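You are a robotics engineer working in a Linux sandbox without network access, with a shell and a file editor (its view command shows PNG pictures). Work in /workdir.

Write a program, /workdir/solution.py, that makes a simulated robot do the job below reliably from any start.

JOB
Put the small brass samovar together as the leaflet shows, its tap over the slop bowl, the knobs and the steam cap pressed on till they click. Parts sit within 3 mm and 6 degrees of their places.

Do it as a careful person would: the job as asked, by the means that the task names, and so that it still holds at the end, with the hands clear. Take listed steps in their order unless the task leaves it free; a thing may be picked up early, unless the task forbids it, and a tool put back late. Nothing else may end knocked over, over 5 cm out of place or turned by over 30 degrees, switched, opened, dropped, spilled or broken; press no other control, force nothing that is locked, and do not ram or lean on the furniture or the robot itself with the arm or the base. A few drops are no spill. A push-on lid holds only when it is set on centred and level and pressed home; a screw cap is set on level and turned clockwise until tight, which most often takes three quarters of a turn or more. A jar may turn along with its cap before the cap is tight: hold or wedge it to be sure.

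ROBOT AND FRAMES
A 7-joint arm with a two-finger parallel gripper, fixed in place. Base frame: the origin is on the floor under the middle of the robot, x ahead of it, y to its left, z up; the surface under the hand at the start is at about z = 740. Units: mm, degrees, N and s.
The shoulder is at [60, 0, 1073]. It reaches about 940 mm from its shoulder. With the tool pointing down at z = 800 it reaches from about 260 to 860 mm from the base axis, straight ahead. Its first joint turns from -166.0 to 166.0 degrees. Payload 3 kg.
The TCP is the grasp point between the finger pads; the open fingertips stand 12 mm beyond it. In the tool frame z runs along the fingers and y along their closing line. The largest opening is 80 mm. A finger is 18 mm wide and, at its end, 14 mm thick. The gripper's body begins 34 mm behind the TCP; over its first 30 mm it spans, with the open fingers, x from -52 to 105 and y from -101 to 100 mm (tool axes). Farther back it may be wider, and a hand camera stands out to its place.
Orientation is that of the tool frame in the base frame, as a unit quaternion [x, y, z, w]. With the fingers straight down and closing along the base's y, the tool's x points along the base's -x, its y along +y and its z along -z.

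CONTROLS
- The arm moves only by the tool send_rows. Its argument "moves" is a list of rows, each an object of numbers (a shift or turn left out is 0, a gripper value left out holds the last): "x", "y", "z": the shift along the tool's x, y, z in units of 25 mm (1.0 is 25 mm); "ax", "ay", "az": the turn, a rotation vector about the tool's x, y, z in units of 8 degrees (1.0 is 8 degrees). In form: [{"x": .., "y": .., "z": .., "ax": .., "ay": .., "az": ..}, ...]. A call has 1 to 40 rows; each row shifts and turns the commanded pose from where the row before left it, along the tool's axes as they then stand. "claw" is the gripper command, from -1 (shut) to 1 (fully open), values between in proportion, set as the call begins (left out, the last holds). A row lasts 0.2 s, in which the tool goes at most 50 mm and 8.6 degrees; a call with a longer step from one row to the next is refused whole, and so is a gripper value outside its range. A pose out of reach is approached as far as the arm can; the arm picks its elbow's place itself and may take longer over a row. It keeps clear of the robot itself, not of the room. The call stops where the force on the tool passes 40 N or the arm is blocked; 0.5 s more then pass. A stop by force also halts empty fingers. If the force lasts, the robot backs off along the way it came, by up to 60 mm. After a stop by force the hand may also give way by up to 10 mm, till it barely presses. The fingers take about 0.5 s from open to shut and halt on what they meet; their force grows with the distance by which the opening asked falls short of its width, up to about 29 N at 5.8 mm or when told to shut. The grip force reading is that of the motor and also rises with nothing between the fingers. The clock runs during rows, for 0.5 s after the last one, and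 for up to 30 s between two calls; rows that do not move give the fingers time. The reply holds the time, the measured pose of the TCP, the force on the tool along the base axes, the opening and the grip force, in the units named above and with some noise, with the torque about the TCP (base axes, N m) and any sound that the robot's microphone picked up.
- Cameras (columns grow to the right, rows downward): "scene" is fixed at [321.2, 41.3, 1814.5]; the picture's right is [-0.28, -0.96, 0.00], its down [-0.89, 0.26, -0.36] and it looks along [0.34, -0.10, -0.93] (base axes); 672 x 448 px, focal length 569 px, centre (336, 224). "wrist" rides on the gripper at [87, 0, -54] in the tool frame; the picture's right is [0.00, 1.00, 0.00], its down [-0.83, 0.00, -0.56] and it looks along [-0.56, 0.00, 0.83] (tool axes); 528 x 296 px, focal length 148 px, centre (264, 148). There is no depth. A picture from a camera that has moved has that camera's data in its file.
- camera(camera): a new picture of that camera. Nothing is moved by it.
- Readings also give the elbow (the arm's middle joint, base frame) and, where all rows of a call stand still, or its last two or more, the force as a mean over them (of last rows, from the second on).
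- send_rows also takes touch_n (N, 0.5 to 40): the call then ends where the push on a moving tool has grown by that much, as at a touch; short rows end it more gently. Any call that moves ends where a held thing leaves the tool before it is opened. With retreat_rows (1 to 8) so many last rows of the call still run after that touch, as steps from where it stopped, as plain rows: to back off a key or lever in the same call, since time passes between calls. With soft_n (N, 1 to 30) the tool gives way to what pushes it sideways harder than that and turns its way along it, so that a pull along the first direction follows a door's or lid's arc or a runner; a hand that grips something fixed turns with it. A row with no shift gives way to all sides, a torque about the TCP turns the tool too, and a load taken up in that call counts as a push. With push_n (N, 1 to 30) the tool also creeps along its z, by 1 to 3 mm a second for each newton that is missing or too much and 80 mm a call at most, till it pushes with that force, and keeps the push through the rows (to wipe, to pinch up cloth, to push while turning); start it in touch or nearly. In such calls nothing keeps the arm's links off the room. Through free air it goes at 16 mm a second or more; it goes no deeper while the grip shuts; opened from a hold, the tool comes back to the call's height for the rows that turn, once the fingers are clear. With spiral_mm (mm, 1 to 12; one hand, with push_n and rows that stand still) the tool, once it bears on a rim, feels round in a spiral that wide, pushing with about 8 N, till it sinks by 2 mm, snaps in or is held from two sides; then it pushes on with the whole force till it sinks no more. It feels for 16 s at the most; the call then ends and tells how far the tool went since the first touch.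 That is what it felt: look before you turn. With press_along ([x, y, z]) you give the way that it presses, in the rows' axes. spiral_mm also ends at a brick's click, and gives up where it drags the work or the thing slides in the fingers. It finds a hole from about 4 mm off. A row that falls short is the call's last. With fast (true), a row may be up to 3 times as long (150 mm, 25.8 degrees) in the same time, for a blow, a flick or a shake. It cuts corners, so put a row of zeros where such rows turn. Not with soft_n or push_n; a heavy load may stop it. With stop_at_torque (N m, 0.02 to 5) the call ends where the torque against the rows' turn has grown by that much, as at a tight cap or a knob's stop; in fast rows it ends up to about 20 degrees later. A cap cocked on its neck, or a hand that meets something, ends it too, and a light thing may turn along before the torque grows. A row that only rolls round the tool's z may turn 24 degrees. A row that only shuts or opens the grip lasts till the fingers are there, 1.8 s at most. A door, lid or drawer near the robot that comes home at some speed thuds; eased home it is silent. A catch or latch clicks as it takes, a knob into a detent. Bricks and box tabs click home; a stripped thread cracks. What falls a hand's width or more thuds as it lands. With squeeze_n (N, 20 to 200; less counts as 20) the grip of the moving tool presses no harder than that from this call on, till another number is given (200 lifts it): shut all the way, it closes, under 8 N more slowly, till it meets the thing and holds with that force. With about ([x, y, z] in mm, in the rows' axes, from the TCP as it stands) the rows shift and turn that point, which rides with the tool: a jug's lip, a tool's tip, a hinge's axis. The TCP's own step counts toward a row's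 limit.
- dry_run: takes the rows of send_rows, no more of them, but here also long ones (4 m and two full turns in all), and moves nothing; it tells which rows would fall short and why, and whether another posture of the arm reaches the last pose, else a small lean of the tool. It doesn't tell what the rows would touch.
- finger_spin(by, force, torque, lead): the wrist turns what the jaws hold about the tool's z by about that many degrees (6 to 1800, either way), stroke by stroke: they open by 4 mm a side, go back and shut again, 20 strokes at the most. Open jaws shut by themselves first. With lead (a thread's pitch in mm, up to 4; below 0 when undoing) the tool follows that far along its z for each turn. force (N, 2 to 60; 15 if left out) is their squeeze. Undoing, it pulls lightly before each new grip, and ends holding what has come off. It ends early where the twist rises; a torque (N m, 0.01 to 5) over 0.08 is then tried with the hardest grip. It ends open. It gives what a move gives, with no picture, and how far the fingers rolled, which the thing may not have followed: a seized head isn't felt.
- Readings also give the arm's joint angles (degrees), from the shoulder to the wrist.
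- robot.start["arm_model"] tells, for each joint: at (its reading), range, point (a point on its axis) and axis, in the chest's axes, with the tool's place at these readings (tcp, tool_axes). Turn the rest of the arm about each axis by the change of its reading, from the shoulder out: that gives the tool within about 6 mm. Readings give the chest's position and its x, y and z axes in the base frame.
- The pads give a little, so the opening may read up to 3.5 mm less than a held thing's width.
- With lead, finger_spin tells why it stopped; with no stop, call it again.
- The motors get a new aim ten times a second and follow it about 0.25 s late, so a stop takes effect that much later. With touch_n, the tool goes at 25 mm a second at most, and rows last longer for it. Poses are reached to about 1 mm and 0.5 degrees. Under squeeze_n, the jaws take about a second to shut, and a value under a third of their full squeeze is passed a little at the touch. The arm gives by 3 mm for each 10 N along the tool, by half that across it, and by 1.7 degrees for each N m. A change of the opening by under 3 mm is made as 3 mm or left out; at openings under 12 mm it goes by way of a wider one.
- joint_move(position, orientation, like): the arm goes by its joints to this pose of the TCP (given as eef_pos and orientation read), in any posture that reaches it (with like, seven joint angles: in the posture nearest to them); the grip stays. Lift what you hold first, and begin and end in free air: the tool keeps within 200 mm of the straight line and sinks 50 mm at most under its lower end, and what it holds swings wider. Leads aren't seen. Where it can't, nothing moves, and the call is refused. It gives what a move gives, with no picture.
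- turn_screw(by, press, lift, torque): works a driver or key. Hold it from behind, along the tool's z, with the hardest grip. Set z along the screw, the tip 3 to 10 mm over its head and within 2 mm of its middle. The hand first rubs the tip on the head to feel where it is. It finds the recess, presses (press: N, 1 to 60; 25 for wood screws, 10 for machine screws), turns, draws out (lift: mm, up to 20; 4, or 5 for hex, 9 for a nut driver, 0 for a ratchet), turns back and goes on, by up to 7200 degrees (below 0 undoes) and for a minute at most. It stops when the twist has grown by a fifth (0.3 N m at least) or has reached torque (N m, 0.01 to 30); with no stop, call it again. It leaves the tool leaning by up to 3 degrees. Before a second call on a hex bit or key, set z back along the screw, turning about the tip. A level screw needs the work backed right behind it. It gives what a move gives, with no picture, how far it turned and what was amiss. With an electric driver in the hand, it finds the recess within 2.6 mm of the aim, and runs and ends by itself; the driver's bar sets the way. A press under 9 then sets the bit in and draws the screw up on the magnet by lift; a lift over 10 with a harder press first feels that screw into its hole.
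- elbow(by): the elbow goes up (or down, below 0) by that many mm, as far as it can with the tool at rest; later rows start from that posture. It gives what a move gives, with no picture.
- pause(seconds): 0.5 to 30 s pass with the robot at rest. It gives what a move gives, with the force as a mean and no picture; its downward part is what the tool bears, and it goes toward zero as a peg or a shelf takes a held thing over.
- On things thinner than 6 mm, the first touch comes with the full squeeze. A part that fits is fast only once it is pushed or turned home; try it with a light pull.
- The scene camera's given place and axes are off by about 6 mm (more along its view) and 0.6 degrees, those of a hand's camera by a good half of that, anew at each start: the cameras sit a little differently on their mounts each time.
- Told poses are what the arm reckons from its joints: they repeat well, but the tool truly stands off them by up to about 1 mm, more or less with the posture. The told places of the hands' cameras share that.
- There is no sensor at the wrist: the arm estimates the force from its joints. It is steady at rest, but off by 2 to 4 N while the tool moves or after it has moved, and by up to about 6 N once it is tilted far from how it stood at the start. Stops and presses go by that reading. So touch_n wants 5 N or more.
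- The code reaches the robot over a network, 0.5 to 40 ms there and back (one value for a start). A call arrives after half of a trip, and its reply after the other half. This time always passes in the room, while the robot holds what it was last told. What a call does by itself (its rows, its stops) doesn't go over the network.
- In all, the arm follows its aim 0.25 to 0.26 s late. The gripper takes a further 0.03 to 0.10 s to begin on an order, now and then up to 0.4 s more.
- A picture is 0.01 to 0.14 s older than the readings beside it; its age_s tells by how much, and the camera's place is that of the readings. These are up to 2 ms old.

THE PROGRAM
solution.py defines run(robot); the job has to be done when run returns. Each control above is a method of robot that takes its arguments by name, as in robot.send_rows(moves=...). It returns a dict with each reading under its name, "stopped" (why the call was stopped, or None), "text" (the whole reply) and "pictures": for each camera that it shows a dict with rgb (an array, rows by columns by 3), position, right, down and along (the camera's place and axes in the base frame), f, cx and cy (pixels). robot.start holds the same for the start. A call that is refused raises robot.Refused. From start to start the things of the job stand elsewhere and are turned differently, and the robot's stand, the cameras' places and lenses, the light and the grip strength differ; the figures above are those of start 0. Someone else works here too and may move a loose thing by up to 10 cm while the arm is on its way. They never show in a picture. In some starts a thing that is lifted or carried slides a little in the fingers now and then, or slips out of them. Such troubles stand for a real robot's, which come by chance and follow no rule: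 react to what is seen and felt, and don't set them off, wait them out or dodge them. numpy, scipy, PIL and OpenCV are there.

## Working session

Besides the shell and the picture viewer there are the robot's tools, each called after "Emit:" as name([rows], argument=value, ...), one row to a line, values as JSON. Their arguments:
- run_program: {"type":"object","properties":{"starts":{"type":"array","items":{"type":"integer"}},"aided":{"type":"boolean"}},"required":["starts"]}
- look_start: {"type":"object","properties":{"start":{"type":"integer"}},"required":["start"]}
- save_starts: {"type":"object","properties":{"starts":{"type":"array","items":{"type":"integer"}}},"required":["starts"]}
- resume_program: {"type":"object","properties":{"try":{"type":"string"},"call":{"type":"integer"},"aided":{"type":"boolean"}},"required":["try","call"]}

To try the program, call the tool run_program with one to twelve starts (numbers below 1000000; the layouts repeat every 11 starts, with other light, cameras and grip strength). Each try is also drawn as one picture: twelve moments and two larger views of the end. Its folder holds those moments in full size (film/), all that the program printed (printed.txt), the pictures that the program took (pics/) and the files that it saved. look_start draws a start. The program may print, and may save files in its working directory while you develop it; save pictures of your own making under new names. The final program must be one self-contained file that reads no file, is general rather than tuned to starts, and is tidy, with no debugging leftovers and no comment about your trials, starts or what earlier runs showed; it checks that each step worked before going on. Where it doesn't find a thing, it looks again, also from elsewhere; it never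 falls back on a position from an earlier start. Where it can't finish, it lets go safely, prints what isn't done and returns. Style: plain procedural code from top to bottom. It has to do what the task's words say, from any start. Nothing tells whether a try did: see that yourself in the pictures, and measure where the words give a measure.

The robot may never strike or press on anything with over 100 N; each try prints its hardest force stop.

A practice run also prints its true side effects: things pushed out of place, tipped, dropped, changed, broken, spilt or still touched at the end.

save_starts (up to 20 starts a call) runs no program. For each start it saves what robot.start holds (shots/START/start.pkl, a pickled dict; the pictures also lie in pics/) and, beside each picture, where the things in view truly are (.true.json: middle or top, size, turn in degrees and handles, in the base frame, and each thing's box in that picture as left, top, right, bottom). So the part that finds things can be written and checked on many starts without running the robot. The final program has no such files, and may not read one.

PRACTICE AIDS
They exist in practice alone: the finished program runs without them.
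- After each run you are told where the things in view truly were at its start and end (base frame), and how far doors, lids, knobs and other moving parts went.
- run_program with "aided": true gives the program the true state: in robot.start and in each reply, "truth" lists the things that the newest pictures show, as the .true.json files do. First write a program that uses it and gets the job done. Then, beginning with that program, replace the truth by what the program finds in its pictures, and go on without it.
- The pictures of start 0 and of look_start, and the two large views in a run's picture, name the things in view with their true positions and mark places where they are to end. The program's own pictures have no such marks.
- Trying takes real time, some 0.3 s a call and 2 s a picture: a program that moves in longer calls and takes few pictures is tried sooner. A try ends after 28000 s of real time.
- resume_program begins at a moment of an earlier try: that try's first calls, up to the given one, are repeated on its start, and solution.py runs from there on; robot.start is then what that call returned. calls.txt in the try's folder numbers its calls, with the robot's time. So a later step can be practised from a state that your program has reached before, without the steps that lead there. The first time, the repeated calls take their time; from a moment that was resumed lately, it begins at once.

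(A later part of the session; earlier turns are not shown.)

```bash
cd /workdir && cat src/a_head.py src/b_models.py src/f_motion.py src/g_plan.py
```

```text
"""Assemble the small brass samovar in the order of its leaflet.

Every part is modelled as a few solids of revolution. The models are fitted to the edges in the
pictures: to find a part, to see how it lies in the fingers, and to check that it sits in its place.
Poses are 4 x 4 matrices in the base frame; lengths are in mm, angles in degrees.
"""
from collections import namedtuple
from itertools import combinations, product

import cv2
import numpy as np
from scipy.sparse import coo_matrix
from scipy.sparse.csgraph import dijkstra
from scipy.spatial.transform import Rotation

arm = {}      # the latest readings, the commanded pose and the camera's mount
room = {}     # the table's tint, and where the leaflet stands
world = {}    # the pose of every part that has been found
held = {}     # the part in the fingers, with its pose in the hand and the grip that holds it
built = []    # the parts that sit in their places


# ---------------------------------------------------------------- the parts
# A part's frame has its origin under its axis and z up; in the finished samovar its x points to the back.

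TABLE = 740.0
BOWL_RING = (-104.1, 0.0)
TAP = (-84.0, 0.0)
PINS = ((0.0, 40.7), (0.0, -40.7))
VENT = (40.7, 0.0)


def solid(colour, profile, origin=(0, 0, 0), axis=(0, 0, 1), arc=(0, 360), square=False):
    """A solid of revolution from its section, a list of (radius, height) running anticlockwise."""
    section = np.array(profile, float)
    frame = np.eye(4)
    frame[:3, :3] = Rotation.align_vectors([axis], [(0, 0, 1)])[0].as_matrix()
    frame[:3, 3] = origin
    filled = np.zeros((int(section[:, 1].max() * 4) + 8, int(section[:, 0].max() * 4) + 8), np.uint8)
    past_axis = np.where(section[:, :1] > 0, section, section - (2, 0))
    cv2.fillPoly(filled, [np.round((past_axis * 4 + (0, 3)) * 16).astype(np.int32)], 1, shift=4)
    filled = cv2.erode(filled, np.ones((5, 5), np.uint8)).astype(bool)
    return {"colour": colour, "section": section, "frame": frame, "filled": filled, "arc": arc, "square": square}


def rod(colour, start, end, radius):
    axis = np.subtract(end, start)
    length = np.linalg.norm(axis)
    return solid(colour, [(0, 0), (radius, 0), (radius, length), (0, length)], start, axis / length)


def bent_rod(colour, points, radius):
    return [rod(colour, a, b, radius) for a, b in zip(points, points[1:])]


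MODELS = {
    "stand": [
        solid("brass", [(0, 0), (69.7, 0), (71.5, 6.1), (66, 4.5), (0, 4.5)], arc=(-141, 141)),
        solid("brass", [(0, 0), (45.2, 0), (46.2, 7.7), (24.8, 16), (23.3, 26.8), (18.7, 25), (18.5, 16),
                        (0, 16)]),
        solid("brass", [(0, 0), (39.2, 0), (40.3, 6.1), (36, 4.5), (0, 4.5)], (*BOWL_RING, 0), arc=(90, 270)),
        solid("brass", [(21, 1), (24, 1), (23.4, 7.8), (20.9, 7.8)], (*BOWL_RING, 0)),
        rod("brass", (-58, 42, 5), (-102, 40, 5), 1.3), rod("brass", (-58, -42, 5), (-102, -40, 5), 1.3)],
    "slop bowl": [solid("brass", [(0, 0), (19.6, 0), (20.5, 7), (29.1, 25), (29.6, 27), (25.7, 27), (17.2, 4), (0, 4)])],
    "ash cup": [solid("dark", [(0, 0), (17, 0), (18, 1.5), (18, 22), (15, 22), (15, 3), (0, 3)])],
    "collar": [solid("brass", [(24.6, 0), (29.5, 0), (28.6, 5), (28.6, 42), (29.6, 42), (30.2, 44), (25.4, 44),
                               (25.5, 29), (20, 29), (20, 26), (24.5, 24)])],
    "grate": [solid("dark", [(0, 0), (24.3, 0), (24.3, 4), (6, 4), (6, 21), (4, 23), (0, 23)])],
    "body": [
        solid("brass", [(16, 0), (24.7, 0), (24.7, 9.5), (33, 12), (42, 17), (49.4, 23.8), (54.3, 34), (56.4, 45),
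                        (57.2, 56), (57, 68), (56.6, 79), (54.2, 92), (55.2, 96), (51, 96), (50.4, 80), (53.5, 56),
                        (52, 40), (48, 29), (41, 21), (32, 16), (23, 14), (22, 23), (20, 23), (20, 12), (15.5, 12)]),
        solid("brass", [(0, 16), (9, 21), (10.3, 47.2), (6.8, 47.2), (6, 26), (0, 26)], (*TAP, 0)),
        rod("brass", (-50, 0, 30), (-78, 0, 30), 5),
        *bent_rod("brass", [(-92, 0, 30), (-101, 0, 29.5), (-104.5, 0, 24), (-104.5, 0, 9.5)], 4),
        rod("dark", (-23, 78, 84), (23, 78, 84), 5.8), rod("dark", (-23, -78, 84), (23, -78, 84), 5.8)],
    "tube": [solid("copper", [(15.7, 0), (18.7, 0), (18.7, 137), (15.7, 137)])],
    "key": [
        solid("brass", [(0, 0), (4.3, 0), (5.5, 2), (5.5, 20), (9, 20), (9, 23), (5, 25), (0, 25)]),
        rod("brass", (-3, 0, 38.2), (3, 0, 38.2), 13.6)],
    "key block": [solid("wood", [(0, 0), (39, 0), (39, 26), (0, 26)], square=True)],
    "ring": [solid("brass", [(47.5, 0), (49.7, 1), (49.7, 7), (55.9, 7.2), (56.4, 8.6), (53.3, 9.8), (54.4, 17),
                             (49.1, 16.2), (49.8, 9.6), (46.9, 8.9)])],
    "lid": [
        solid("brass", [(45, 0), (48.7, 1), (48.7, 7), (55.3, 7), (54.6, 8.7), (52.2, 12), (28, 12.8), (23.6, 14.6),
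                        (24, 26.2), (19.1, 26.2), (19.8, 7), (45, 7)]),
        rod("brass", (*PINS[0], 10), (*PINS[0], 21), 2.8), rod("brass", (*PINS[1], 10), (*PINS[1], 21), 2.8),
        solid("brass", [(2, 10), (3.6, 10), (3.6, 19), (2, 19)], (*VENT, 0))],
    "knob": [solid("dark", [(3.7, 0), (7.8, 0), (7, 4.5), (8.9, 12), (8.7, 16), (6.5, 22), (0, 22), (0, 12), (3.7, 12)])],
    "steam cap": [solid("brass", [(5, 0), (7.8, 0), (7.8, 13.2), (4.5, 16.3), (0, 17.5), (0, 11), (5, 11)])],
    "crown": [solid("brass", [(19, 0), (23.8, 0), (22.8, 4), (22.8, 19.5), (29.8, 26.1), (30.2, 40), (27, 40),
                              (26.3, 29.4), (19.2, 29.4)])],
    "teapot": [
        solid("white", [(0, 0), (24.5, 0), (24.5, 10), (31, 16), (35.3, 22), (36.6, 28), (35.2, 34), (32.4, 41), (26, 46),
                        (23.5, 47.5), (23.7, 56), (20, 56), (19.5, 46), (32, 30), (22, 12), (0, 12)]),
        *bent_rod("white", [(0, 32, 22.3), (0, 44.7, 27.3), (0, 50.2, 43.5), (0, 57.5, 51.4)], 4),
        *bent_rod("white", [(0, -31, 41.5), (0, -49, 43.6), (0, -56.3, 37), (0, -56.5, 29.5), (0, -51.5, 23.5),
                            (0, -32, 20.5)], 4)],
    "sieve": [solid("white", [(0, 0), (15, 0), (17.2, 4), (18.5, 29), (22.8, 29), (23.3, 40), (17.5, 40), (15, 4), (0, 4)])],
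    "china lid": [
        solid("white", [(0, 0), (15.5, 0), (16.5, 2), (16.5, 7), (23.1, 7), (23.6, 9), (17, 13), (6, 14.5), (0, 14.5)]),
        solid("red", [(0, 12), (5.5, 12), (7, 19), (7, 25), (4, 28), (0, 28)])],
}

MODELS["second knob"] = MODELS["knob"]
ROUND = [name for name in MODELS if name not in ("stand", "body", "key", "key block", "lid", "teapot")]

# Straight edges of one finger and of the palm in the hand's frame, with y counted from the finger's pad.
GRIPPER_EDGES = np.array([
    [(-9, 14.5, -6), (-9, 14.5, 5)], [(-9, 9, -6), (-9, 9.2, 5)], [(-9, 0, -9.25), (-9, 6, -9.35)],
    [(-9, 17.2, 7.7), (-9, 25.3, 20)], [(-9, 26.5, 25), (-9, 26.4, 30)], [(9, 1.6, 5), (9, 6, 5.1)],
    [(-7, 7.3, 6.3), (7, 7.2, 6.45)], [(9, 9.3, 8.6), (9, 14.3, 17.8)], [(-13.9, -35, 34.2), (-13.9, 40, 34.1)]])


def surface(name, spacing=1.5):
    """Points all over a part's surface."""
    points = []
    for piece in MODELS[name]:
        section, (start, end) = piece["section"], np.radians(piece["arc"])
        for a, b in zip(section, np.roll(section, -1, axis=0)):
            for r, z in np.linspace(a, b, int(np.linalg.norm(b - a) / spacing) + 1, endpoint=False):
                turn = np.linspace(start, end, int(r * (end - start) / spacing) + 2)
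                if piece["square"]:
                    r = r / np.sqrt(2) / np.maximum(abs(np.cos(turn)), abs(np.sin(turn)))
                circle = np.column_stack([r * np.cos(turn), r * np.sin(turn), z + 0 * turn])
                points.append(circle @ piece["frame"][:3, :3].T + piece["frame"][:3, 3])
    if name == "stand":
        points.append(np.mgrid[-104:-56:spacing, -39:40:spacing, 4:5].reshape(3, -1).T)
    return np.vstack(points).astype(np.float32)


SURFACES = {name: surface(name) for name in MODELS}
EXTENTS = {name: np.linalg.norm(points, axis=1).max() for name, points in SURFACES.items()}


# ---------------------------------------------------------------- moving the hand
# The hand's frame is the tool's, turned so that z is up and the camera is behind when the fingers point down.

TOOL = np.diag([-1.0, 1.0, -1.0, 1.0])
SHOULDER = np.array([60.0, 0.0, 1073.0])
CAMERA = (-87.0, 0.0, 54.0)
HOME = (450.0, 0.0, 1110.0)


def bearing_of(position):
    return np.degrees(np.arctan2(position[1] - SHOULDER[1], position[0] - SHOULDER[0]))


def note(reply):
    """Keep a reply's readings, and follow the held part, or mark that it is gone."""
    hand = np.eye(4)
    hand[:3, :3] = Rotation.from_quat(reply["orientation"]).as_matrix()
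    hand[:3, 3] = reply["eef_pos"]
    sounds = " ".join(line for line in reply["text"].splitlines() if line.startswith("heard"))
    arm.update(hand=hand @ TOOL, opening=reply["grip_width"], push=reply["force"][2], joints=reply["joint angles"],
               clicked=arm.get("clicked", False) or "snap" in sounds or "click" in sounds)
    if held:
        world[held["name"]] = arm["hand"] @ held["pose"]
        if abs(arm["opening"] - held["grip"].width) > 4.5 or "left the tool" in reply["text"]:
            held.clear()


def coordinates(hand):
    """A hand pose as position, lean (a rotation vector) and yaw, with the yaw counted the way the wrist turns."""
    axis = np.array([-hand[1, 2], hand[0, 2], 0.0])
    lean = Rotation.from_rotvec(axis * tilt_of(hand) / max(np.linalg.norm(axis), 1e-9), degrees=True)
    middle = bearing_of(hand[:3, 3]) + 45
    yaw = yaw_of(lean.inv().as_matrix() @ hand[:3, :3])
    return np.array([*hand[:3, 3], *lean.as_rotvec(degrees=True), middle + wrapped(yaw - middle)])


def placed_at(numbers):
    return twist(numbers[:6]) @ pose(yaw=numbers[6])


def between(first, last, step):
    """Hand poses on the straight way from one pose to another, at most step mm and 8 degrees apart."""
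    start, change = coordinates(first), coordinates(last) - coordinates(first)
    count = int(max(np.linalg.norm(change[:3]) / step, (np.linalg.norm(change[3:6]) + abs(change[6])) / 8)) + 1
    return [placed_at(here) for here in np.linspace(start, start + change, count + 1)[1:]]


def rows_along(way):
    """The rows that take the commanded pose through a list of hand poses."""
    steps = [TOOL @ inverse(first) @ last @ TOOL for first, last in zip(way, way[1:])]
    numbers = [[*step[:3, 3] / 25, *Rotation.from_matrix(step[:3, :3]).as_rotvec(degrees=True) / 8] for step in steps]
    return [dict(zip(("x", "y", "z", "ax", "ay", "az"), map(float, row))) for row in numbers]


def correct_aim(share):
    """Correct the reckoning of the commanded pose by a share of what the hand stands off it."""
    arm["aim"] = placed_at((1 - share) * coordinates(arm["aim"]) + share * coordinates(arm["hand"]))


def move(robot, *waypoints, step=40.0, halts=True, **options):
    """Go through the waypoints in straight lines. Tells whether the hand got to the last."""
    way, loaded = [arm["aim"]], bool(held)
    for waypoint in waypoints:
        way += between(way[-1], waypoint, step)
        if step > 10 and (halts or waypoint is waypoints[-1]):
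            way += way[-1:] * 2
    for first in range(0, len(way) - 1, 40):
        part = way[first:first + 41]
        reply = robot.send_rows(moves=rows_along(part), **options)
        note(reply)
        arm["aim"] = part[-1].copy()
        if "on the row's line" in reply["text"]:
            arm["aim"] = min((hand for a, b in zip(part, part[1:]) for hand in between(a, b, 0.2)),
                             key=lambda hand: apart(hand, arm["hand"]))
        elif reply["stopped"] or "out of reach" in reply["text"]:
            arm["aim"] = arm["hand"]
        if reply["stopped"] or "out of reach" in reply["text"] or loaded != bool(held):
            return False
    if step > 10:
        correct_aim(0.3)
    return apart(arm["hand"], way[-1]) < 6


def claw(width):
    return float(np.clip(width / 40 - 1, -1, 1))


def set_fingers(robot, width):
    reply = robot.send_rows(moves=[{"x": 0.0}] * 3, claw=claw(width))
    note(reply)
    if reply["stopped"]:
        arm["aim"] = arm["hand"]
    return not reply["stopped"]


def usual_posture(robot):
    """From free air, go by the joints to the home pose, with the arm facing ahead and the elbow up."""
    note(robot.joint_move(position=list(HOME), orientation=[0.0, 1.0, 0.0, 0.0], like=[0, -25, 0, 140, 0, 65, 0]))
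    arm["aim"] = arm["hand"]


def raise_elbow(robot):
    """Bring the elbow back up if turning the wrist has swung it to one side."""
    if 15 < abs(arm["joints"][2]) < 90:
        try:
            note(robot.elbow(by=150))
        except robot.Refused:
            pass


def look(robot):
    view = prepare(robot.camera(camera="wrist")["pictures"]["wrist"], arm["mount"], arm["hand"], arm["opening"])
    if "tint" in room:
        add_colours(view, room["tint"])
    return view


# ---------------------------------------------------------------- keeping clear of things

MAP_CORNER, MAP_SHAPE, MAP_CELL = np.array([100.0, -800.0]), (550, 800), 2.0


def box(xs, ys, zs, spacing=5.0):
    """Points on the faces of a box."""
    axes = [np.linspace(*span, int((span[1] - span[0]) / spacing) + 2) for span in (xs, ys, zs)]
    points = np.stack(np.meshgrid(*axes), axis=-1).reshape(-1, 3)
    return points[((points == points.min(axis=0)) | (points == points.max(axis=0))).any(axis=1)]


def disc(radius, height, spacing=7.0):
    points = np.mgrid[-radius:radius + 1:spacing, -radius:radius + 1:spacing, height:height + 1].reshape(3, -1).T
    return points[np.hypot(points[:, 0], points[:, 1]) <= radius]


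FINGER = np.vstack([box((-9, 9), (0, 14.5), (-12, 5), 4), box((-9, 9), (2, 20), (5, 13), 4),
                    box((-9, 9), (2, 26.5), (13, 34))])
PALM = np.vstack([box((-16, 16), (-100, 100), (34, 38)), box((-32, 32), (-102, 102), (40, 100), 7),
                  box((32, 52), (-50, 50), (46, 100), 7), box((-105, -32), (-50, 50), (38, 80), 7),
                  disc(65, 100), disc(120, 170, 12)])


FOREARM = np.vstack([box((-260, 52), (-58, 58), (-56, 56), 16), box((-150, 52), (58, 132), (-56, 56), 12)])


def unit(vector):
    return vector / np.linalg.norm(vector)


def forearm_points(hand):
    """Points on the forearm, which bulges to the left at the wrist, for a hand pose with the elbow up."""
    flange = carry(hand, (0, 0, 207))
    wrist = flange - 88 * unit(flange - SHOULDER)
    for _ in range(3):
        span, out = np.clip(np.linalg.norm(wrist - SHOULDER), 100, 719), unit(wrist - SHOULDER)
        left = unit(np.array([-out[1], out[0], 0]))
        dip = np.arccos((span ** 2 + 393 ** 2 - 327 ** 2) / (2 * 393 * span)) + np.radians(12)
        along = out * np.cos(dip) + np.cross(left, out) * np.sin(dip)
        side = unit(np.cross(hand[:3, 2], along))
        side *= np.sign(side @ left)
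        wrist = flange - 88 * np.cross(side, hand[:3, 2])
    return wrist + FOREARM @ np.array([along, side, np.cross(along, side)])


def gripper_points(opening):
    """Points on the gripper and the wrist, in the hand's frame."""
    finger = FINGER + (0, opening / 2, 0)
    return np.vstack([finger, finger * (1, -1, 1), PALM])


def hand_points(opening):
    """Points on the gripper and on what it holds, in the hand's frame."""
    load = [carry(held["pose"], SURFACES[held["name"]][::5])] if held else []
    return np.vstack([gripper_points(opening), *load])


def everything_but(*names):
    return [(name, where) for name, where in world.items() if name not in names]


def obstacles():
    return everything_but(held.get("name"))


def cells(points):
    return tuple(np.clip(np.round((points[:, :2] - MAP_CORNER) / MAP_CELL), 0, np.subtract(MAP_SHAPE, 1)).astype(int).T)


def find_backdrop(views):
    """The heights of a map that holds the leaflet alone, as a steep slope that rises from its foot."""
    ground = np.dstack([*(np.indices(MAP_SHAPE) * MAP_CELL + MAP_CORNER[:, None, None]), np.full(MAP_SHAPE, TABLE)])
    covered, seen = np.ones(MAP_SHAPE, bool), np.zeros(MAP_SHAPE, bool)
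    for view in views:
        pixels = project(view, ground)
        shown = in_frame(view, pixels) & (sample(np.float32(unexplained(view, everything_but())), pixels) > 0.9)
        covered &= ~shown | (sample(np.float32(view["pale"]), pixels) > 0.5)
        seen |= shown
    large = cv2.morphologyEx(np.uint8(covered & seen & (ground[..., 0] > 800)), cv2.MORPH_OPEN, np.ones((5, 40)))
    behind = np.maximum.accumulate(large, axis=0).cumsum(axis=0) * MAP_CELL
    return np.float32(TABLE + np.where(behind > 0, np.minimum(15 + 3.5 * behind, 350), 0))


def height_map(things, margin):
    """How high things stand over each cell of the table, with each widened by a margin."""
    heights = room["backdrop"].copy()
    for name, where in things:
        points = carry(where, SURFACES[name]).astype(np.float32)
        np.maximum.at(heights, cells(points), points[:, 2])
    return widened(heights, margin / MAP_CELL)


def headroom(heights, points):
    """How far these points could sink before one of them meets something."""
    return (points[:, 2] - heights[cells(points)]).min()


def clearance(heights, hand, points):
    """How far the hand could sink before the forearm or one of the points that ride with the hand meets something."""
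    return min(headroom(heights, carry(hand, points)), headroom(heights, forearm_points(hand)))


def stretch(hand):
    """How far the wrist is from the shoulder with the hand at this pose."""
    flange = carry(hand, (0, 0, 210)) - SHOULDER
    along = flange @ hand[:3, 2]
    return np.hypot(np.sqrt(max(flange @ flange - along ** 2, 0)) - 88, along)


def reachable(hand):
    return 250 < stretch(hand) < 710 and abs(coordinates(hand)[6] - bearing_of(hand[:3, 3]) - 45) < 150


def awkwardness(hand, points, maps, lift):
    """The cost of working at a hand pose, coming from lift mm above it. Infinite where that can't be done."""
    if not (reachable(hand) and reachable(raised(hand, lift))):
        return np.inf
    placed = carry(hand, points)
    if headroom(maps[0], placed) < 0.5:
        return np.inf
    wide, forearm = maps[1][cells(placed)], forearm_points(hand)
    if headroom(maps[1], forearm) < 0:
        return np.inf
    crowding = ramp(-(placed[:, 2] - wide)[wide > TABLE].min(initial=8), -8, 4) + ramp(-headroom(maps[1], forearm), -30, 0)
    turn = wrapped(yaw_of(hand) - bearing_of(hand[:3, 3])) / 90
    return 2.5 * crowding + 0.6 * turn ** 2 + tilt_of(hand) / 12 + 1.5 * ramp(stretch(hand), 694, 710)


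def swept_levels(offsets, heights, cell):
    """How high the TCP must be over each cell for points that ride with it to clear, however the hand is turned."""
    radii = np.hypot(offsets[:, 0], offsets[:, 1])
    return np.max([widened(heights, (inner + 8) / cell + 0.5) - offsets[radii >= inner, 2].min()
                   for inner in np.arange(0, radii.max(), 8)], axis=0)


def cheapest_way(costs, levels, first, last):
    """The cells along the cheapest way over a grid, where a step costs by its cell, its length and its climb."""
    numbers = np.arange(costs.size).reshape(costs.shape)
    sources, targets, weights = [], [], []
    for step in ((0, 1), (1, 0), (1, 1), (1, -1), (1, 2), (2, 1), (1, -2), (2, -1)):
        here, there = numbers[2:-2, 2:-2].ravel(), np.roll(numbers, np.negative(step), (0, 1))[2:-2, 2:-2].ravel()
        length = np.hypot(np.hypot(*step), levels.flat[here] - levels.flat[there])
        sources, targets = sources + [here], targets + [there]
        weights.append(length * (costs.flat[here] + costs.flat[there]))
    graph = coo_matrix((np.concatenate(weights), (np.concatenate(sources), np.concatenate(targets))), (costs.size,) * 2)
    previous = dijkstra(graph, directed=False, indices=numbers[last], return_predecessors=True)[1]
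    way = [numbers[first]]
    while previous[way[-1]] >= 0:
        way.append(previous[way[-1]])
    return np.column_stack(np.unravel_index(way, costs.shape))


def route(goal):
    """Hand poses on a way to the goal that keeps a held part low, and over bare table as far as can be."""
    start, end, cell = coordinates(arm["hand"]), coordinates(goal), 3 * MAP_CELL
    fine = height_map(obstacles(), 10)
    heights = fine[::3, ::3]
    levels = swept_levels(carry(arm["hand"], hand_points(arm["opening"])) - start[:3], heights, cell) + 24
    ground = np.dstack(np.indices(heights.shape)) * cell + MAP_CORNER
    out = np.linalg.norm(ground - SHOULDER[:2], axis=2)
    farthest = max(np.linalg.norm(np.array([start, end])[:, :2] - SHOULDER[:2], axis=1).max(), 680)
    crowded = cv2.GaussianBlur(np.float32(widened(heights, 2) > TABLE), (0, 0), 3)
    costs = 25 + levels - levels.min() + 80 * crowded + 10 * np.maximum(0, np.maximum(out - farthest, 380 - out))
    first, last = (tuple(np.round((numbers[:2] - MAP_CORNER) / cell).astype(int)) for numbers in (start, end))
    way = cheapest_way(costs, levels / cell, first, last)
    places = np.vstack([start[:2], ground[tuple(way[1:-1].T)], end[:2]])
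    needed = levels[tuple(np.vstack([first, way[1:-1], last]).T)]
    ease = np.cumsum((farthest + 20 - np.linalg.norm(places - SHOULDER[:2], axis=1)).clip(10, 200) ** 2)
    turns = start[3:] + np.outer((ease - ease[0]) / (ease[-1] - ease[0]), end[3:] - start[3:])
    needed += [max(0, 30 - headroom(fine, forearm_points(placed_at(numbers))))
               for numbers in np.column_stack([places, needed, turns])]
    needed[-1] = max(needed[-1], end[2])
    along = np.concatenate([[0], np.linalg.norm(np.diff(places, axis=0), axis=1).cumsum()])
    needed = np.max(needed - 2.5 * abs(along - along[:, None]), axis=1)
    return [placed_at(numbers) for numbers in np.column_stack([places, needed, turns])] + [goal]


def way_over(goal):
    """The corners of a way to the goal that leads over everything."""
    points, heights = hand_points(80), height_map(obstacles(), 12)
    top = max(hand[2, 3] - clearance(heights, hand, points) + 20 for hand in between(arm["hand"], goal, 14.0))
    top = max(top, arm["hand"][2, 3], goal[2, 3])
    return [at_height(arm["aim"], top), at_height(goal, top), goal]


def travel(robot, goal, **options):
    return move(robot, *way_over(goal), **options)


def in_reach(robot, goal):
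    """Whether the joints let a leaning hand travel to a pose. Where they let an upright one go is known."""
    if tilt_of(goal) < 30:
        return True
    up, over, _ = way_over(goal)
    across = between(up, over, 40.0)
    way = [arm["aim"], up, *across[::len(across) // 30 + 1], over, goal]
    return "every row is in reach" in robot.dry_run(moves=rows_along(way))["text"]
```

```bash
cd /workdir && cat tc.sh tr.sh rs.sh && grep -nE 'stack|review|AMISS|placed slop|inspect' runs/036_start35/trace.txt | cut -c1-200 | tail -50
```

```text
#!/bin/bash
# tc.sh RUNGLOB first last : all lines of these calls
awk -v a=$2 -v b=$3 '{n=$1; gsub(/[][]/,"",n)} n+0>=a&&n+0<=b' runs/$1*/trace.txt | sed -E 's/ q \[[^]]*\]//; s/ +/ /g; s/put_in_place\///; s/ send_//' | cut -c1-${W:-190}
#!/bin/bash
# tr.sh RUNGLOB [from-regex] [to-regex] : the program's own lines
awk -v a="${2:-.}" -v b="${3:-ZZZZ}" '$0~a{f=1} f&&/^\[/{print} f&&$0~b{exit}' runs/$1*/trace.txt | sed -E 's/ +/ /g; s/\[ /[/g; s/np.float64//g' | cut -c1-${W:-170}
#!/bin/bash
# short story of a run: the events that aren't routine
for d in runs/$1*; do echo "== $d"; grep -E "^\[|STOP|leant|heard" $d/trace.txt | grep -E "${2:-inspect |put down|MISSED|GONE|DROPPED|WOULD|END|Error|SHORT|AMISS|plan .* 0 |leant|blocked|passed|left the tool|out of reach}" | sed -E "s/\[\{'name[^}]*'centre': (\[[^]]*\])[^}]*'tilt': ([0-9]+).*/ TRUE \1 t\2/; s/np.float64//g; s/ q \[[^]]*\]//; s/install\///; s/ +/ /g; s/\[ /[/g; s/^ //" | cut -c1-${W:-140}; done
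999:   [643] picture 213 assemble/review/install/pick_up/find_again/<genexpr>/search_for/inspect/look_round/look_from
1001:[643] inspect slop bowl at [928.7  99.1 763.4] 0.23 [949.3  61.1 757.1] t77 d-112 [{'name': 'slop bowl', 'centre': [703.0, -10.0, 757.0], 'size': [58.0, 56.0, 27.0], 'yaw': -64.0, 'tilt': 0, 'foo
1002:   [644] assemble/review/install/pick_up/find_again/<genexpr>/search_for/inspect/look_round/look_from/travel send_  t 1333.6 [817.7, -137.3, 1010.4] F [0.8, 2.0, -1.5] w 79.7 0.0 q [-3, 48, -14, 
1003:   [645] picture 214 assemble/review/install/pick_up/find_again/<genexpr>/search_for/inspect/look_round/look_from
1004:   [646] assemble/review/install/pick_up/find_again/<genexpr>/search_for/inspect/look_round/look_from/travel send_  t 1337.4 [822.1, -128.6, 995.6] F [0.2, 3.3, -2.2] w 79.7 0.0 q [-7, 49, -5, 56
1005:   [647] picture 215 assemble/review/install/pick_up/find_again/<genexpr>/search_for/inspect/look_round/look_from
1006:   [648] assemble/review/install/pick_up/find_again/<genexpr>/search_for/inspect/look_round/look_from/travel send_  t 1343.7 [826.4, -103.7, 968.5] F [0.9, 1.9, -3.9] w 79.7 0.0 q [-17, 51, 16, 5
1007:   [649] assemble/review/install/pick_up/find_again/<genexpr>/search_for/inspect/look_round/look_from/raise_elbow elbow {'by': 150} t 1344.5 [826.5, -103.6, 968.7] F [0.8, 1.9, -3.9] w 79.7 0.1 q
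1008:   [650] picture 216 assemble/review/install/pick_up/find_again/<genexpr>/search_for/inspect/look_round/look_from
1010:[650] inspect slop bowl at [ 912.1 -132.3  763.4] 0.40 [ 962.6 -141.1  758.2] t68 d134 [{'name': 'slop bowl', 'centre': [703.0, -10.0, 757.0], 'size': [58.0, 56.0, 27.0], 'yaw': -64.0, 'tilt': 0,
1011:   [651] assemble/review/install/pick_up/find_again/<genexpr>/search_for/look_from/travel send_  t 1352.2 [662.7, -100.4, 929.3] F [2.4, 2.2, -1.9] w 79.7 0.0 q [-10, 20, 0, 113, 0, 47, -5]  
1012:   [652] picture 217 assemble/review/install/pick_up/find_again/<genexpr>/search_for/look_from
1014:   [653] assemble/review/install/pick_up/find_again/<genexpr>/search_for/inspect/look_round/look_from/travel send_  t 1357.2 [701.4, -33.1, 1014.0] F [1.3, 1.8, -0.4] w 79.7 0.0 q [3, 19, -7, 101
1015:   [654] picture 218 assemble/review/install/pick_up/find_again/<genexpr>/search_for/inspect/look_round/look_from
1016:   [655] assemble/review/install/pick_up/find_again/<genexpr>/search_for/inspect/look_round/look_from/travel send_  t 1361.9 [721.4, -13.2, 985.2] F [0.4, 3.3, -0.9] w 79.7 0.1 q [-5, 24, 4, 98, 
1017:   [656] picture 219 assemble/review/install/pick_up/find_again/<genexpr>/search_for/inspect/look_round/look_from
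1018:   [657] assemble/review/install/pick_up/find_again/<genexpr>/search_for/inspect/look_round/look_from/travel send_  t 1367.5 [692.3, 5.2, 973.8] F [2.8, 3.3, -0.6] w 79.7 0.1 q [-17, 21, 19, 106,
1019:   [658] assemble/review/install/pick_up/find_again/<genexpr>/search_for/inspect/look_round/look_from/raise_elbow elbow {'by': 150} t 1368.3 [692.3, 5.2, 973.9] F [2.8, 3.4, -0.5] w 79.7 0.1 q [-
1020:   [659] picture 220 assemble/review/install/pick_up/find_again/<genexpr>/search_for/inspect/look_round/look_from
1022:[659] inspect slop bowl at [701.6 -13.  757.5] 0.65 [703.3  -9.8 744. ] t0 d0 [{'name': 'slop bowl', 'centre': [703.0, -10.0, 757.0], 'size': [58.0, 56.0, 27.0], 'yaw': -64.0, 'tilt': 0, 'foot_to
1023:   [660] assemble/review/look_round/look_from/travel send_  t 1377.2 [740.4, -21.1, 1014.3] F [2.7, 2.6, -1.2] w 79.7 0.1 q [-1, 26, -1, 91, 1, 63, 29]  
1024:   [661] picture 221 assemble/review/look_round/look_from
1025:   [662] assemble/review/look_round/look_from/travel send_  t 1381.0 [740.8, -0.8, 1016.8] F [0.5, 0.8, -0.9] w 79.7 0.1 q [-6, 26, 8, 90, -4, 64, -27]  
1026:   [663] picture 222 assemble/review/look_round/look_from
1027:   [664] assemble/review/look_round/look_from/travel send_  t 1385.9 [714.1, 6.7, 996.3] F [-0.1, 3.9, -1.0] w 79.7 0.1 q [-16, 23, 19, 99, -9, 59, -113]  
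1028:   [665] assemble/review/look_round/look_from/raise_elbow elbow {'by': 150} t 1386.7 [714.1, 6.7, 996.5] F [0.0, 3.8, -1.0] w 79.7 0.0 q [-16, 23, 19, 99, -9, 59, -113]  ['out of reach, approache
1029:   [666] picture 223 assemble/review/look_round/look_from
1030:   [667] assemble/review/look_from/travel send_  t 1389.7 [723.3, 29.4, 1011.8] F [0.7, 1.7, -1.9] w 79.7 0.0 q [-11, 24, 16, 96, -7, 62, -84]  
1031:   [668] assemble/review/look_from/raise_elbow elbow {'by': 150} t 1390.5 [723.3, 29.4, 1011.8] F [0.7, 1.8, -1.9] w 79.7 0.1 q [-11, 24, 16, 96, -7, 62, -84]  ['out of reach, approached as far a
1032:   [669] picture 224 assemble/review/look_from
1033:[669] stack 4 [-0.3 -0.1  0.9] match 0.31 err [-2.1 -0.2  0. ] 2.1
1035:[669] review key [   0.2   -1.     0.    -0.    -0.  -176. ] match 0.32 err [0.4 0.1 0. ] -178.5
1036:   [670] assemble/review/look_round/look_from/travel send_  t 1398.7 [805.3, -37.1, 1037.8] F [2.9, 2.7, -1.6] w 79.7 0.2 q [4, 40, -12, 65, 8, 76, 85]  
1037:   [671] picture 225 assemble/review/look_round/look_from
1038:   [672] assemble/review/look_round/look_from/travel send_  t 1403.3 [813.5, -17.6, 1038.8] F [0.9, 1.8, -0.5] w 79.7 0.0 q [-3, 42, 2, 61, -2, 77, 1]  
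1039:   [673] picture 226 assemble/review/look_round/look_from
1040:   [674] assemble/review/look_round/look_from/travel send_  t 1408.7 [796.8, 0.4, 1037.9] F [1.6, 1.7, -0.7] w 79.7 0.0 q [-13, 39, 20, 69, -13, 75, -112]  
1041:   [675] assemble/review/look_round/look_from/raise_elbow elbow {'by': 150} t 1409.5 [796.8, 0.4, 1037.9] F [1.7, 1.6, -0.7] w 79.7 0.0 q [-13, 39, 20, 69, -13, 75, -112]  ['out of reach, approac
1042:   [676] picture 227 assemble/review/look_round/look_from
1043:[676] stack 3 [1.5 0.3 0.2] match 0.31 err [-0.6  0.1  0. ] 1.9
1045:[676] review teapot [-0.7 -0.8  0.   0.   0.  -1.6] match 0.26 err [-0.4 -0.2  0. ] 0.3
1046:   [677] assemble/review/look_round/look_from/travel send_  t 1418.5 [805.5, -34.8, 1053.8] F [1.1, 3.5, -0.7] w 79.7 0.0 q [5, 40, -12, 63, 8, 78, 85]  
1047:   [678] picture 228 assemble/review/look_round/look_from
1048:   [679] assemble/review/look_round/look_from/travel send_  t 1423.1 [813.7, -14.8, 1054.0] F [2.7, 1.9, -1.0] w 79.7 0.1 q [-2, 42, 2, 59, -1, 79, 0]  
1049:   [680] picture 229 assemble/review/look_round/look_from
1050:   [681] assemble/review/look_round/look_from/travel send_  t 1428.5 [797.5, 3.0, 1054.3] F [1.8, 2.8, -1.7] w 79.7 0.0 q [-14, 39, 22, 67, -15, 77, -112]  
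1051:   [682] assemble/review/look_round/look_from/raise_elbow elbow {'by': 150} t 1429.3 [797.5, 3.0, 1054.3] F [1.9, 2.7, -1.7] w 79.7 0.0 q [-14, 39, 22, 67, -15, 77, -112]  ['out of reach, approac
1052:   [683] picture 230 assemble/review/look_round/look_from
1053:[683] stack 3 [ 1.8  0.2 -0. ] match 0.30 err [1.2 0.3 0. ] 1.8
1055:[683] review china lid [ 0.6 -0.8  0.   0.   0.  29.1] match 0.33 err [1.2 0.2 0. ]
```

```bash
cd /workdir && cat src/d_fit.py src/e_find.py
```

```text
# ---------------------------------------------------------------- fitting a model to pictures

def edge_scores(view, poses, points, tangents):
    """How well the edge points match the picture for each of many poses that lie close together."""
    _, normals = pixels_and_normals(view, poses[len(poses) // 2], points, tangents)
    pixels = project(view, np.einsum("kij,nj->kni", poses[:, :3, :3], points) + poses[:, None, :3, 3])
    return np.sqrt(np.minimum(edge_strength(view, pixels, normals), 0.25)).mean(axis=1)


def search(views, things, span, pivot, others=()):
    """The motion of things, as one piece, that best lays their edges onto the pictures, out of a grid of motions.
    The span is how far it goes each way: three shifts along the pivot's axes and three turns about them."""
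    seen = [(view, where, *visible_edges(view, name, where, [*things[:k], *things[k + 1:], *others])[:2])
            for view in views for k, (name, where) in enumerate(things)]
    seen = [entry for entry in seen if len(entry[2]) >= 8]
    if not seen:
        return np.eye(4)
    pixel = min(apart(view["camera"], where) / view["f"] for view, where, _, _ in seen)
    placed = np.vstack([carry(inverse(pivot) @ where, points) for _, where, points, _ in seen])
    levers = np.sqrt((placed ** 2).sum(axis=1).mean() - (placed ** 2).mean(axis=0))
    counts = np.array(span) * (1, 1, 1, *np.radians(levers)) / pixel / 0.7
    while np.prod(2 * np.ceil(counts) + 1) > 5000:
        counts *= 0.9
    shares = np.meshgrid(*(np.linspace(-1, 1, 2 * n + 1) if n else 0 for n in np.ceil(counts).astype(int)))
    shares = np.stack(shares, axis=-1).reshape(-1, 6)
    motions = np.tile(np.eye(4), (len(shares), 1, 1))
    motions[:, :3, :3] = Rotation.from_rotvec((shares * span)[:, 3:], degrees=True).as_matrix()
    motions[:, :3, 3] = (shares * span)[:, :3]
    motions = pivot @ motions @ inverse(pivot)
    every = len(placed) // 500 + 1
    scores = sum(len(points) * edge_scores(view, motions @ where, points[::every], tangents[::every])
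                 for view, where, points, tangents in seen)
    return motions[np.argmax(scores * (1 - 0.05 * np.linalg.norm(shares, axis=1)))]


def edge_equations(view, where, points, tangents, reach):
    """Each point's distance to its picture edge, that match's weight, and the distance's slope per mm of motion."""
    pixels, normals = pixels_and_normals(view, where, points, tangents)
    shift, strength = nearest_edges(view, pixels, normals, reach)
    local = carry(inverse(view["camera"]) @ where, points)
    slope = np.column_stack([normals, -(normals * local[:, :2]).sum(axis=1) / local[:, 2]]) * view["f"] / local[:, 2:]
    weight = clarity(strength) / (1 + (shift / (0.3 * reach)) ** 2) ** 2
    return shift, weight, slope @ view["camera"][:3, :3].T


def motion_slopes(slope, placed, frame):
    """Turn slopes per mm in the base frame into slopes per shift along, and degree about, the axes of a frame."""
    slope = slope @ frame[:3, :3]
    return np.hstack([slope, np.radians(np.cross(carry(inverse(frame), placed), slope))])


def shift_onto_edges(views, things, freedom, pivot, others=(), reach=2.5):
    """The motion that pulls things, as one piece, onto the picture edges, and the share of their edges that match.
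    Freedom is how far they may well be off: three shifts along the pivot's axes and three turns about them."""
    freedom, total = np.array(freedom, float), np.zeros(6)
    motion, match = np.eye(4), 0.0
    for number, reach in enumerate(np.geomspace(reach, 1.75, 16)):
        if number in (0, 8):
            moved = [(name, motion @ where) for name, where in things]
            seen = [(view, things[k][1], *visible_edges(view, *moved[k], [*moved[:k], *moved[k + 1:], *others])[:2])
                    for view in views for k in range(len(things))]
            seen = [entry for entry in seen if len(entry[2]) >= 8]
        if not seen:
            return motion, 0.0
        normal, right, weights = np.eye(6), -total.copy(), []
        for view, where, points, tangents in seen:
            shift, weight, slope = edge_equations(view, motion @ where, points, tangents, reach)
            rows = motion_slopes(slope, carry(motion @ where, points), pivot) * freedom
            normal += rows.T @ (rows * weight[:, None])
            right += rows.T @ (shift * weight)
            weights.append(weight)
        total += 1.5 * np.linalg.solve(normal, right)
        motion = pivot @ twist(total * freedom) @ inverse(pivot)
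        match = np.concatenate(weights).mean()
    return motion, match


def refine(views, name, where, freedom, others=(), pivot=None, reach=2.5):
    """One part's pose pulled onto the picture edges, and the share of its edges that match."""
    motion, match = shift_onto_edges(views, [(name, where)], freedom, where if pivot is None else pivot, others, reach)
    return motion @ where, match


def locate(views, things, span, pivot, others=()):
    """The motion within a span that lays things onto the picture edges, and the share of their edges that match."""
    rough = search(views, things, span, pivot, others)
    moved = [(name, rough @ where) for name, where in things]
    fine, match = shift_onto_edges(views, moved, np.minimum(span, (1, 1, 1, 2, 2, 2)), pivot, others, 2.0)
    return fine @ rough, match


def gripper_edges(opening):
    """Points along the edges of both fingers and the palm, and their tangents, in the hand's frame."""
    starts, ends = (GRIPPER_EDGES + (0, opening / 2, 0)).transpose(1, 0, 2)
    points = np.linspace(starts, ends, 10).reshape(-1, 3)
    tangents = np.tile((ends - starts) / np.linalg.norm(ends - starts, axis=1, keepdims=True), (10, 1))
    return np.vstack([points, points * (1, -1, 1)]), np.vstack([tangents, tangents * (1, -1, 1)])


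def rough_mount(views):
    """The shift of the wrist camera from its told place that lays the gripper's edges onto the pictures."""
    points, tangents = gripper_edges(views[0]["opening"])
    shifts = np.mgrid[-9:9.1:0.75, -9:9.1:0.75, -14:14.1:1].reshape(3, -1).T
    scores = 0
    for view in views:
        hands = np.repeat(view["hand"][None], len(shifts), axis=0)
        hands[:, :3, 3] -= shifts @ view["told"][:3, :3].T
        scores = scores + edge_scores({**view, "camera": view["told"]}, hands, points[::2], tangents[::2])
    return pose(shifts[scores.argmax()])


def fit_mount(views, mount, things=()):
    """The wrist camera's offset from its told place, from the gripper's edges and those of things on the table."""
    names, poses = [name for name, _ in things], [where for _, where in things]
    freedom = np.array([4, 4, 4, 0.4, 0.4, 0.4] + [5, 5, 3] * len(things))
    seen = [(view, None, *gripper_edges(view["opening"])) for view in views]
    seen += [(view, k, *visible_edges(view, name, where, things[:k] + things[k + 1:])[:2])
             for view in views for k, (name, where) in enumerate(things)]
    for reach in np.geomspace(3.5, 1.75, 30):
        normal, right = np.eye(len(freedom)), np.zeros(len(freedom))
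        right[3:6] = -Rotation.from_matrix(mount[:3, :3]).as_rotvec(degrees=True) / freedom[3:6]
        for view, k, points, tangents in seen:
            if len(points) < 8:
                continue
            view["camera"] = view["told"] @ mount
            where = view["hand"] if k is None else poses[k]
            shift, weight, slope = edge_equations(view, where, points, tangents, reach)
            rows = np.zeros((len(points), len(freedom)))
            rows[:, :6] = -motion_slopes(slope, carry(where, points), view["camera"])
            if k is not None:
                rows[:, 6 + 3 * k:9 + 3 * k] = motion_slopes(slope, carry(where, points), where)[:, [0, 1, 5]]
                rows[:, 8 + 3 * k] *= names[k] not in ROUND
                weight = weight * 0.3
            rows *= freedom
            normal += rows.T @ (rows * weight[:, None])
            right += rows.T @ (shift * weight)
        step = 1.5 * np.linalg.solve(normal, right) * freedom
        mount = mount @ twist(step[:6])
        poses = [where @ pose((x, y, 0), turn) for where, (x, y, turn) in zip(poses, step[6:].reshape(-1, 3))]
    for view in views:
        view["camera"] = view["told"] @ mount
    return mount


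# ---------------------------------------------------------------- finding parts on the table

WORK_AREA = np.array([(300, -600), (945, 600)])


def ramp(values, low, high):
    return np.clip((values - low) / (high - low), 0, 1)


def tints(rgb):
    """Each pixel's redness, blueness and brightness, on scales on which a shadow changes the last alone."""
    logs = np.log(cv2.GaussianBlur(rgb, (0, 0), 0.7) + 0.02)
    return np.dstack([logs[..., 0] - logs[..., 1], logs[..., 2] - logs[..., 1], logs[..., 1]])


def table_tint(view):
    pixels = tints(view["rgb"]).reshape(-1, 3)
    greenest = np.median(pixels[pixels[:, 0] < np.percentile(pixels[:, 0], 40)], axis=0)
    return np.median(pixels[(abs(pixels - greenest)[:, :2] < 0.08).all(axis=1)], axis=0)


def add_colours(view, table):
    """Add to a view how much each pixel looks like any thing and like each material, and which pixels count."""
    red, blue, light = (tints(view["rgb"]) - table).transpose(2, 0, 1)
    thing = np.maximum(ramp(np.hypot(red, 0.7 * blue), 0.08, 0.18), ramp(-light, 0.9, 1.3))
    view.update(thing=thing, brass=thing * ramp(-blue - 0.35 * red, 0.0, 0.12), copper=ramp(red + 0.4 * blue, 0.25, 0.4),
                dark=thing * ramp(-light, 0.3, 0.6) * ramp(blue, -0.3, -0.15),
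                white=thing * ramp(blue, -0.05, 0.03) * ramp(light, -0.8, -0.1))
    view["wood"] = view["copper"]
    ground = onto_plane(view, np.dstack(np.indices(thing.shape)[::-1]), TABLE)
    gripper = hidden(view, ground.reshape(-1, 3), []).reshape(thing.shape)
    view["clear"] = ~grown(gripper, 2)
    view["work"] = ((ground[..., :2] > WORK_AREA[0]) & (ground[..., :2] < WORK_AREA[1])).all(axis=2)
    view["pale"] = thing * ramp(light, -0.6, -0.2)
    view["plain"] = view["work"] | (np.maximum(view["brass"], view["copper"]) > 0.6)


def widened(image, radius):
    return cv2.dilate(image, cv2.getStructuringElement(cv2.MORPH_ELLIPSE, (2 * int(radius) + 1,) * 2))


def grown(mask, radius):
    return widened(mask.astype(np.uint8), radius) > 0


def silhouette(view, name, where):
    """The pixels that a part covers, and the share of the part that is inside the picture."""
    pixel = np.linalg.norm(view["camera"][:3, 3] - where[:3, 3]) / view["f"]
    pixels = project(view, carry(where, SURFACES[name][::int(np.clip(pixel ** 2 / 1.5, 1, 3))]))
    inside = in_frame(view, pixels, 0)
    mask = np.zeros(view["rgb"].shape[:2], np.uint8)
    columns, rows = np.round(pixels[inside]).astype(int).T
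    mask[rows, columns] = 1
    return cv2.morphologyEx(mask, cv2.MORPH_CLOSE, np.ones((3 if pixel > 0.9 else 5,) * 2)) > 0, inside.mean()


def unexplained(view, things):
    """The pixels that neither the gripper nor any of the known things accounts for.
    What is dark or white in front of the samovar's brass counts as something else."""
    free = view["clear"].copy()
    odd = grown(cv2.blur(view["dark"] + view["white"] * (view["brass"] < 0.1), (3, 3)) > 0.7, 2)
    for name, where in things:
        covered = grown(silhouette(view, name, where)[0], 2)
        if name in ("stand", *built) and MODELS[name][0]["colour"] == "brass":
            covered &= ~odd
        free &= ~covered
    return free


def overlap(view, free, name, where):
    """How well a part's silhouette matches the picture in shape and colour, and how much of it could be judged."""
    mask, inside = silhouette(view, name, where)
    free = free & view["plain"]
    seen = mask & free
    if seen.sum() < 12:
        return 0.0, 0.0
    around = grown(mask, int(np.clip(np.sqrt(mask.sum()) / 4, 2, 8))) & ~mask & free
    shape = view["thing"][seen].sum() / (seen.sum() + view["thing"][around].sum())
    colour = min(1.0, view[MODELS[name][0]["colour"]][seen].mean() / 0.4)
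    return shape * colour, inside * seen.sum() / mask.sum()


def middle_of(name, where):
    """A level frame at the middle of a part."""
    return pose(carry(where, SURFACES[name].mean(axis=0)))


def resting(name, tilt, turn=0.0, roll=0.0):
    """The pose of a part that lies on the table at the origin, tilted so far from upright."""
    tilted = pose(yaw=turn, pitch=tilt) @ pose(yaw=roll)
    return raised(tilted, TABLE - carry(tilted, SURFACES[name])[:, 2].min())


def lowest_points(points, leans):
    """The height of the lowest of the points for each of these leans of their frame."""
    return (points[:, [0, 2]] @ np.array([np.sin(np.radians(leans)), np.cos(np.radians(leans))])).min(axis=0)


def tipped_stances(name, step):
    """The ways in which a part may lie after a fall: at each tilt at which its middle is lowest, turned in steps."""
    stances, tilts = [], np.arange(10, 183, 2)
    for roll in range(0, 360, step if name in ("teapot", "body") else 360):
        heights = -lowest_points(carry(pose(yaw=roll), SURFACES[name] - SURFACES[name].mean(axis=0)), tilts)
        for tilt in tilts[1:-1][(heights[1:-1] < heights[:-2]) & (heights[1:-1] <= heights[2:])]:
            stances += [resting(name, tilt, turn, roll) for turn in range(0, 360, step if tilt < 180 else 360)]
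    return [where for where in stances if name != "tube" or tilt_of(where) < 175]


def slide_onto(view, free, name, where, pixel):
    """Shift a part over the table, or over the samovar's lid, to where it best covers the patch round a pixel."""
    if "lid" in built and apart(pose(onto_plane(view, pixel, world["lid"][2, 3] + 20)), raised(world["lid"], 20)) < 56:
        where = raised(where, world["lid"][2, 3] + 12.5 - TABLE)
    middle = middle_of(name, where)[:3, 3]
    where = pose(onto_plane(view, pixel, middle[2]) - middle) @ where
    evidence = ((view["thing"] - 0.5) * (free & view["plain"])).astype(np.float32)
    for _ in range(2):
        mask = silhouette(view, name, where)[0]
        if not mask.any():
            break
        x, y, width, height = cv2.boundingRect(mask.astype(np.uint8))
        span = int(max(width, height) / 3) + 2
        window = np.pad(evidence, span)[y:y + height + 2 * span, x:x + width + 2 * span]
        fit = cv2.matchTemplate(window, mask[y:y + height, x:x + width].astype(np.float32), cv2.TM_CCORR)
        middle = middle_of(name, where)[:3, 3]
        target = project(view, middle) + cv2.minMaxLoc(cv2.GaussianBlur(fit, (3, 3), 0))[3] - span
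        where = pose(onto_plane(view, target, middle[2]) - middle) @ where
    return where


def patches(view, free):
    """The middle and the pixels of each unexplained patch in a view."""
    marked = (view["thing"] > 0.5) & free & view["work"]
    count, labels, sizes, middles = cv2.connectedComponentsWithStats(marked.astype(np.uint8))
    return [(middles[k], labels == k) for k in range(1, count) if sizes[k, cv2.CC_STAT_AREA] >= 16]


def best_turn(views, name, where, others=(), turns=range(0, 360, 6), riders=()):
    """Turn a part about its axis to where the edges of its tap, spout, pins or bow match the pictures best,
    and those of the riders, which are given with their poses on the part."""
    scores = []
    for turn in turns:
        turned, score = where @ pose(yaw=turn), 0.0
        things = [(name, turned), *((rider, turned @ place) for rider, place in riders)]
        for view, (k, thing) in product(views, enumerate(things)):
            points, tangents, _ = visible_edges(view, *thing, [*things[:k], *things[k + 1:], *others], first=int(k == 0))
            if len(points):
                pixels, normals = pixels_and_normals(view, thing[1], points, tangents)
                shift, strength = nearest_edges(view, pixels, normals, 2.0)
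                score += (np.sqrt(np.minimum(strength, 0.25)) * np.exp(-(shift / 1.5) ** 2) - 0.12).sum()
        scores.append(score)
    return where @ pose(yaw=turns[int(np.argmax(scores))])


def best_views(views, frees, name, where):
    """The numbers of up to three views that show most of a part from nearest by."""
    distances = [np.linalg.norm(view["camera"][:3, 3] - where[:3, 3]) for view in views]
    shares = np.array([overlap(view, free, name, where)[1] for view, free in zip(views, frees)])
    return [k for k in np.argsort(-shares ** 2 / np.square(distances))[:3] if shares[k] > 0.4]


def rate(views, frees, name, where, others=()):
    """Fit a candidate to the views that show it best. Gives a score from 0 to 1 and the fitted pose."""
    best = best_views(views, frees, name, where)
    if not best:
        return 0.0, where
    edges = 0.45
    if name != "key block":
        turning = 6.0 * (name not in ROUND or 5 < tilt_of(where) < 175)
        motion, edges = locate([views[k] for k in best], [(name, where)], (7, 7, 0, 0, 0, turning), middle_of(name, where), others)
        where = motion @ where
    shapes, shares = np.array([overlap(views[k], frees[k], name, where) for k in best]).T
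    return np.average(shapes, weights=shares + 1e-6) * np.sqrt(min(edges / 0.5, 1.2)), where


def shortlist(tried, merits, count, tilts):
    """The best few of these poses with their merits, and besides the best at each of the given tilts."""
    ranked = sorted(zip(merits, tried), key=lambda entry: -entry[0])
    extra = [next((entry for entry in ranked if abs(tilt_of(entry[1]) - tilt) < 1), ranked[0]) for tilt in tilts]
    return ranked[:count] + [entry for entry in extra if entry[0] < ranked[:count][-1][0]]


def candidates(views, frees, name, stances, others=()):
    """Scored poses for a part: the best of its stances at each unexplained patch of its colour and size."""
    size = np.ptp(SURFACES[name], axis=0).max()
    spots = [(np.linalg.norm(onto_plane(view, middle, TABLE) - view["camera"][:3, 3]), k, middle, mask)
             for k, (view, free) in enumerate(zip(views, frees)) for middle, mask in patches(view, free)]
    found = []
    for distance, k, middle, mask in sorted(spots, key=lambda spot: spot[0]):
        view, free = views[k], frees[k]
        across = np.sqrt(mask.sum()) * distance / view["f"]
        if not 0.25 < across / size < 2.2 or view[MODELS[name][0]["colour"]][mask].mean() < 0.2:
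            continue
        if any(score > 0.45 and mask[silhouette(view, name, where)[0]].sum() > 0.5 * mask.sum() for score, where in found):
            continue
        tried = [slide_onto(view, free, name, stance, middle) for stance in stances]
        shapes = [np.prod(np.power(overlap(view, free, name, where), (1, 0.25))) for where in tried]
        found += [rate(views, frees, name, where, others) for shape, where in shortlist(tried, shapes, 2, [0]) if shape > 0.45]
    found.sort(key=lambda entry: -entry[0])
    if found and name in ("body", "teapot") and tilt_of(found[0][1]) < 5:
        near = [views[k] for k in best_views(views, frees, name, found[0][1])]
        found[0] = rate(views, frees, name, best_turn(near, name, found[0][1], others), others)
    return found


def guesses_at(views, name, stances, spot, others):
    """The stances that best cover the patch at a spot in close views, with one upright and one upside down."""
    frees = [unexplained(view, others) for view in views]
    spots = [(mask.sum() / (20 + np.linalg.norm(middle - project(view, spot))) ** 3, k, middle)
             for k, (view, free) in enumerate(zip(views, frees)) for middle, mask in patches(view, free)]
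    if not spots:
        return []
    _, k, middle = max(spots, key=lambda entry: entry[0])
    tried = [slide_onto(views[k], frees[k], name, stance, middle) for stance in stances]
    shapes = [sum(overlap(view, free, name, where)[0] for view, free in zip(views, frees)) for where in tried]
    return [where for _, where in shortlist(tried, shapes, 12, [0, 180])]


def best_fit(views, name, guesses, others):
    """Fit each guess to close views, first as it rests and then freely. Gives the best score and its pose;
    upside down counts as the least likely."""
    frees = [unexplained(view, others) for view in views]

    def scored(where, match):
        shapes, shares = np.array([overlap(view, free, name, where) for view, free in zip(views, frees)]).T
        return np.mean(0.7 + (shapes - 0.7) * shares) * np.sqrt(match / 0.5), where

    fits = [(0.0, np.eye(4))]
    for where in guesses:
        turning = 12 * (name not in ROUND or 5 < tilt_of(where) < 175)
        motion, match = locate(views, [(name, where)], (8, 8, 0, 0, 0, turning), middle_of(name, where), others)
        fits.append(scored(motion @ where, match))
    for _, where in sorted(fits[1:], key=lambda fit: -fit[0])[:4]:
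        for reach in (9, 6, 4, 2.5):
            where, match = refine(views, name, where, (3, 3, 3, 8, 8, 8), others, middle_of(name, where), reach)
        if tilt_of(where) < 4 and abs(where[2, 3] - TABLE) < 3.5:
            where, match = refine(views, name, level(where, TABLE), (1, 1, 0, 0, 0, name not in ROUND), others)
        score, where = scored(where, match)
        fits.append((score / 1.1, where))
    say('  fits', ' | '.join('%.2f %s' % (score, AXIS(where)) for score, where in sorted(fits, key=lambda fit: -fit[0])[:3]))
    return max(fits, key=lambda fit: fit[0] * (0.87 if tilt_of(fit[1]) > 170 else 1))


def upright_stances(name):
    turns = {"stand": range(0, 360, 15), "body": range(0, 360, 60), "teapot": range(0, 360, 20), "key block": range(0, 90, 10)}
    return [resting(name, 0, turn) for turn in turns.get(name, [0])]


def find_upright(views, wanted, things, least):
    """Look for the wanted parts, standing upright. Gives those that score enough as (name, pose) pairs."""
    wanted, found = list(wanted), []
    frees = [unexplained(view, things) for view in views]
    offers = [(score, name, where) for name in sorted(set(wanted))
              for score, where in candidates(views, frees, name, upright_stances(name), things)]
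    for score, name, where in sorted(offers, key=lambda offer: -offer[0]):
        if score > least and name in wanted and not any(clash((name, where), other) for other in things + found):
            wanted.remove(name)
            found.append((name, where))
    return found


def clash(first, second):
    """Whether two things would stand in the same place on the table."""
    radii = [MODELS[name][0]["section"][:, 0].max() for name, _ in (first, second)]
    return np.linalg.norm(first[1][:2, 3] - second[1][:2, 3]) < 0.7 * sum(radii)
```

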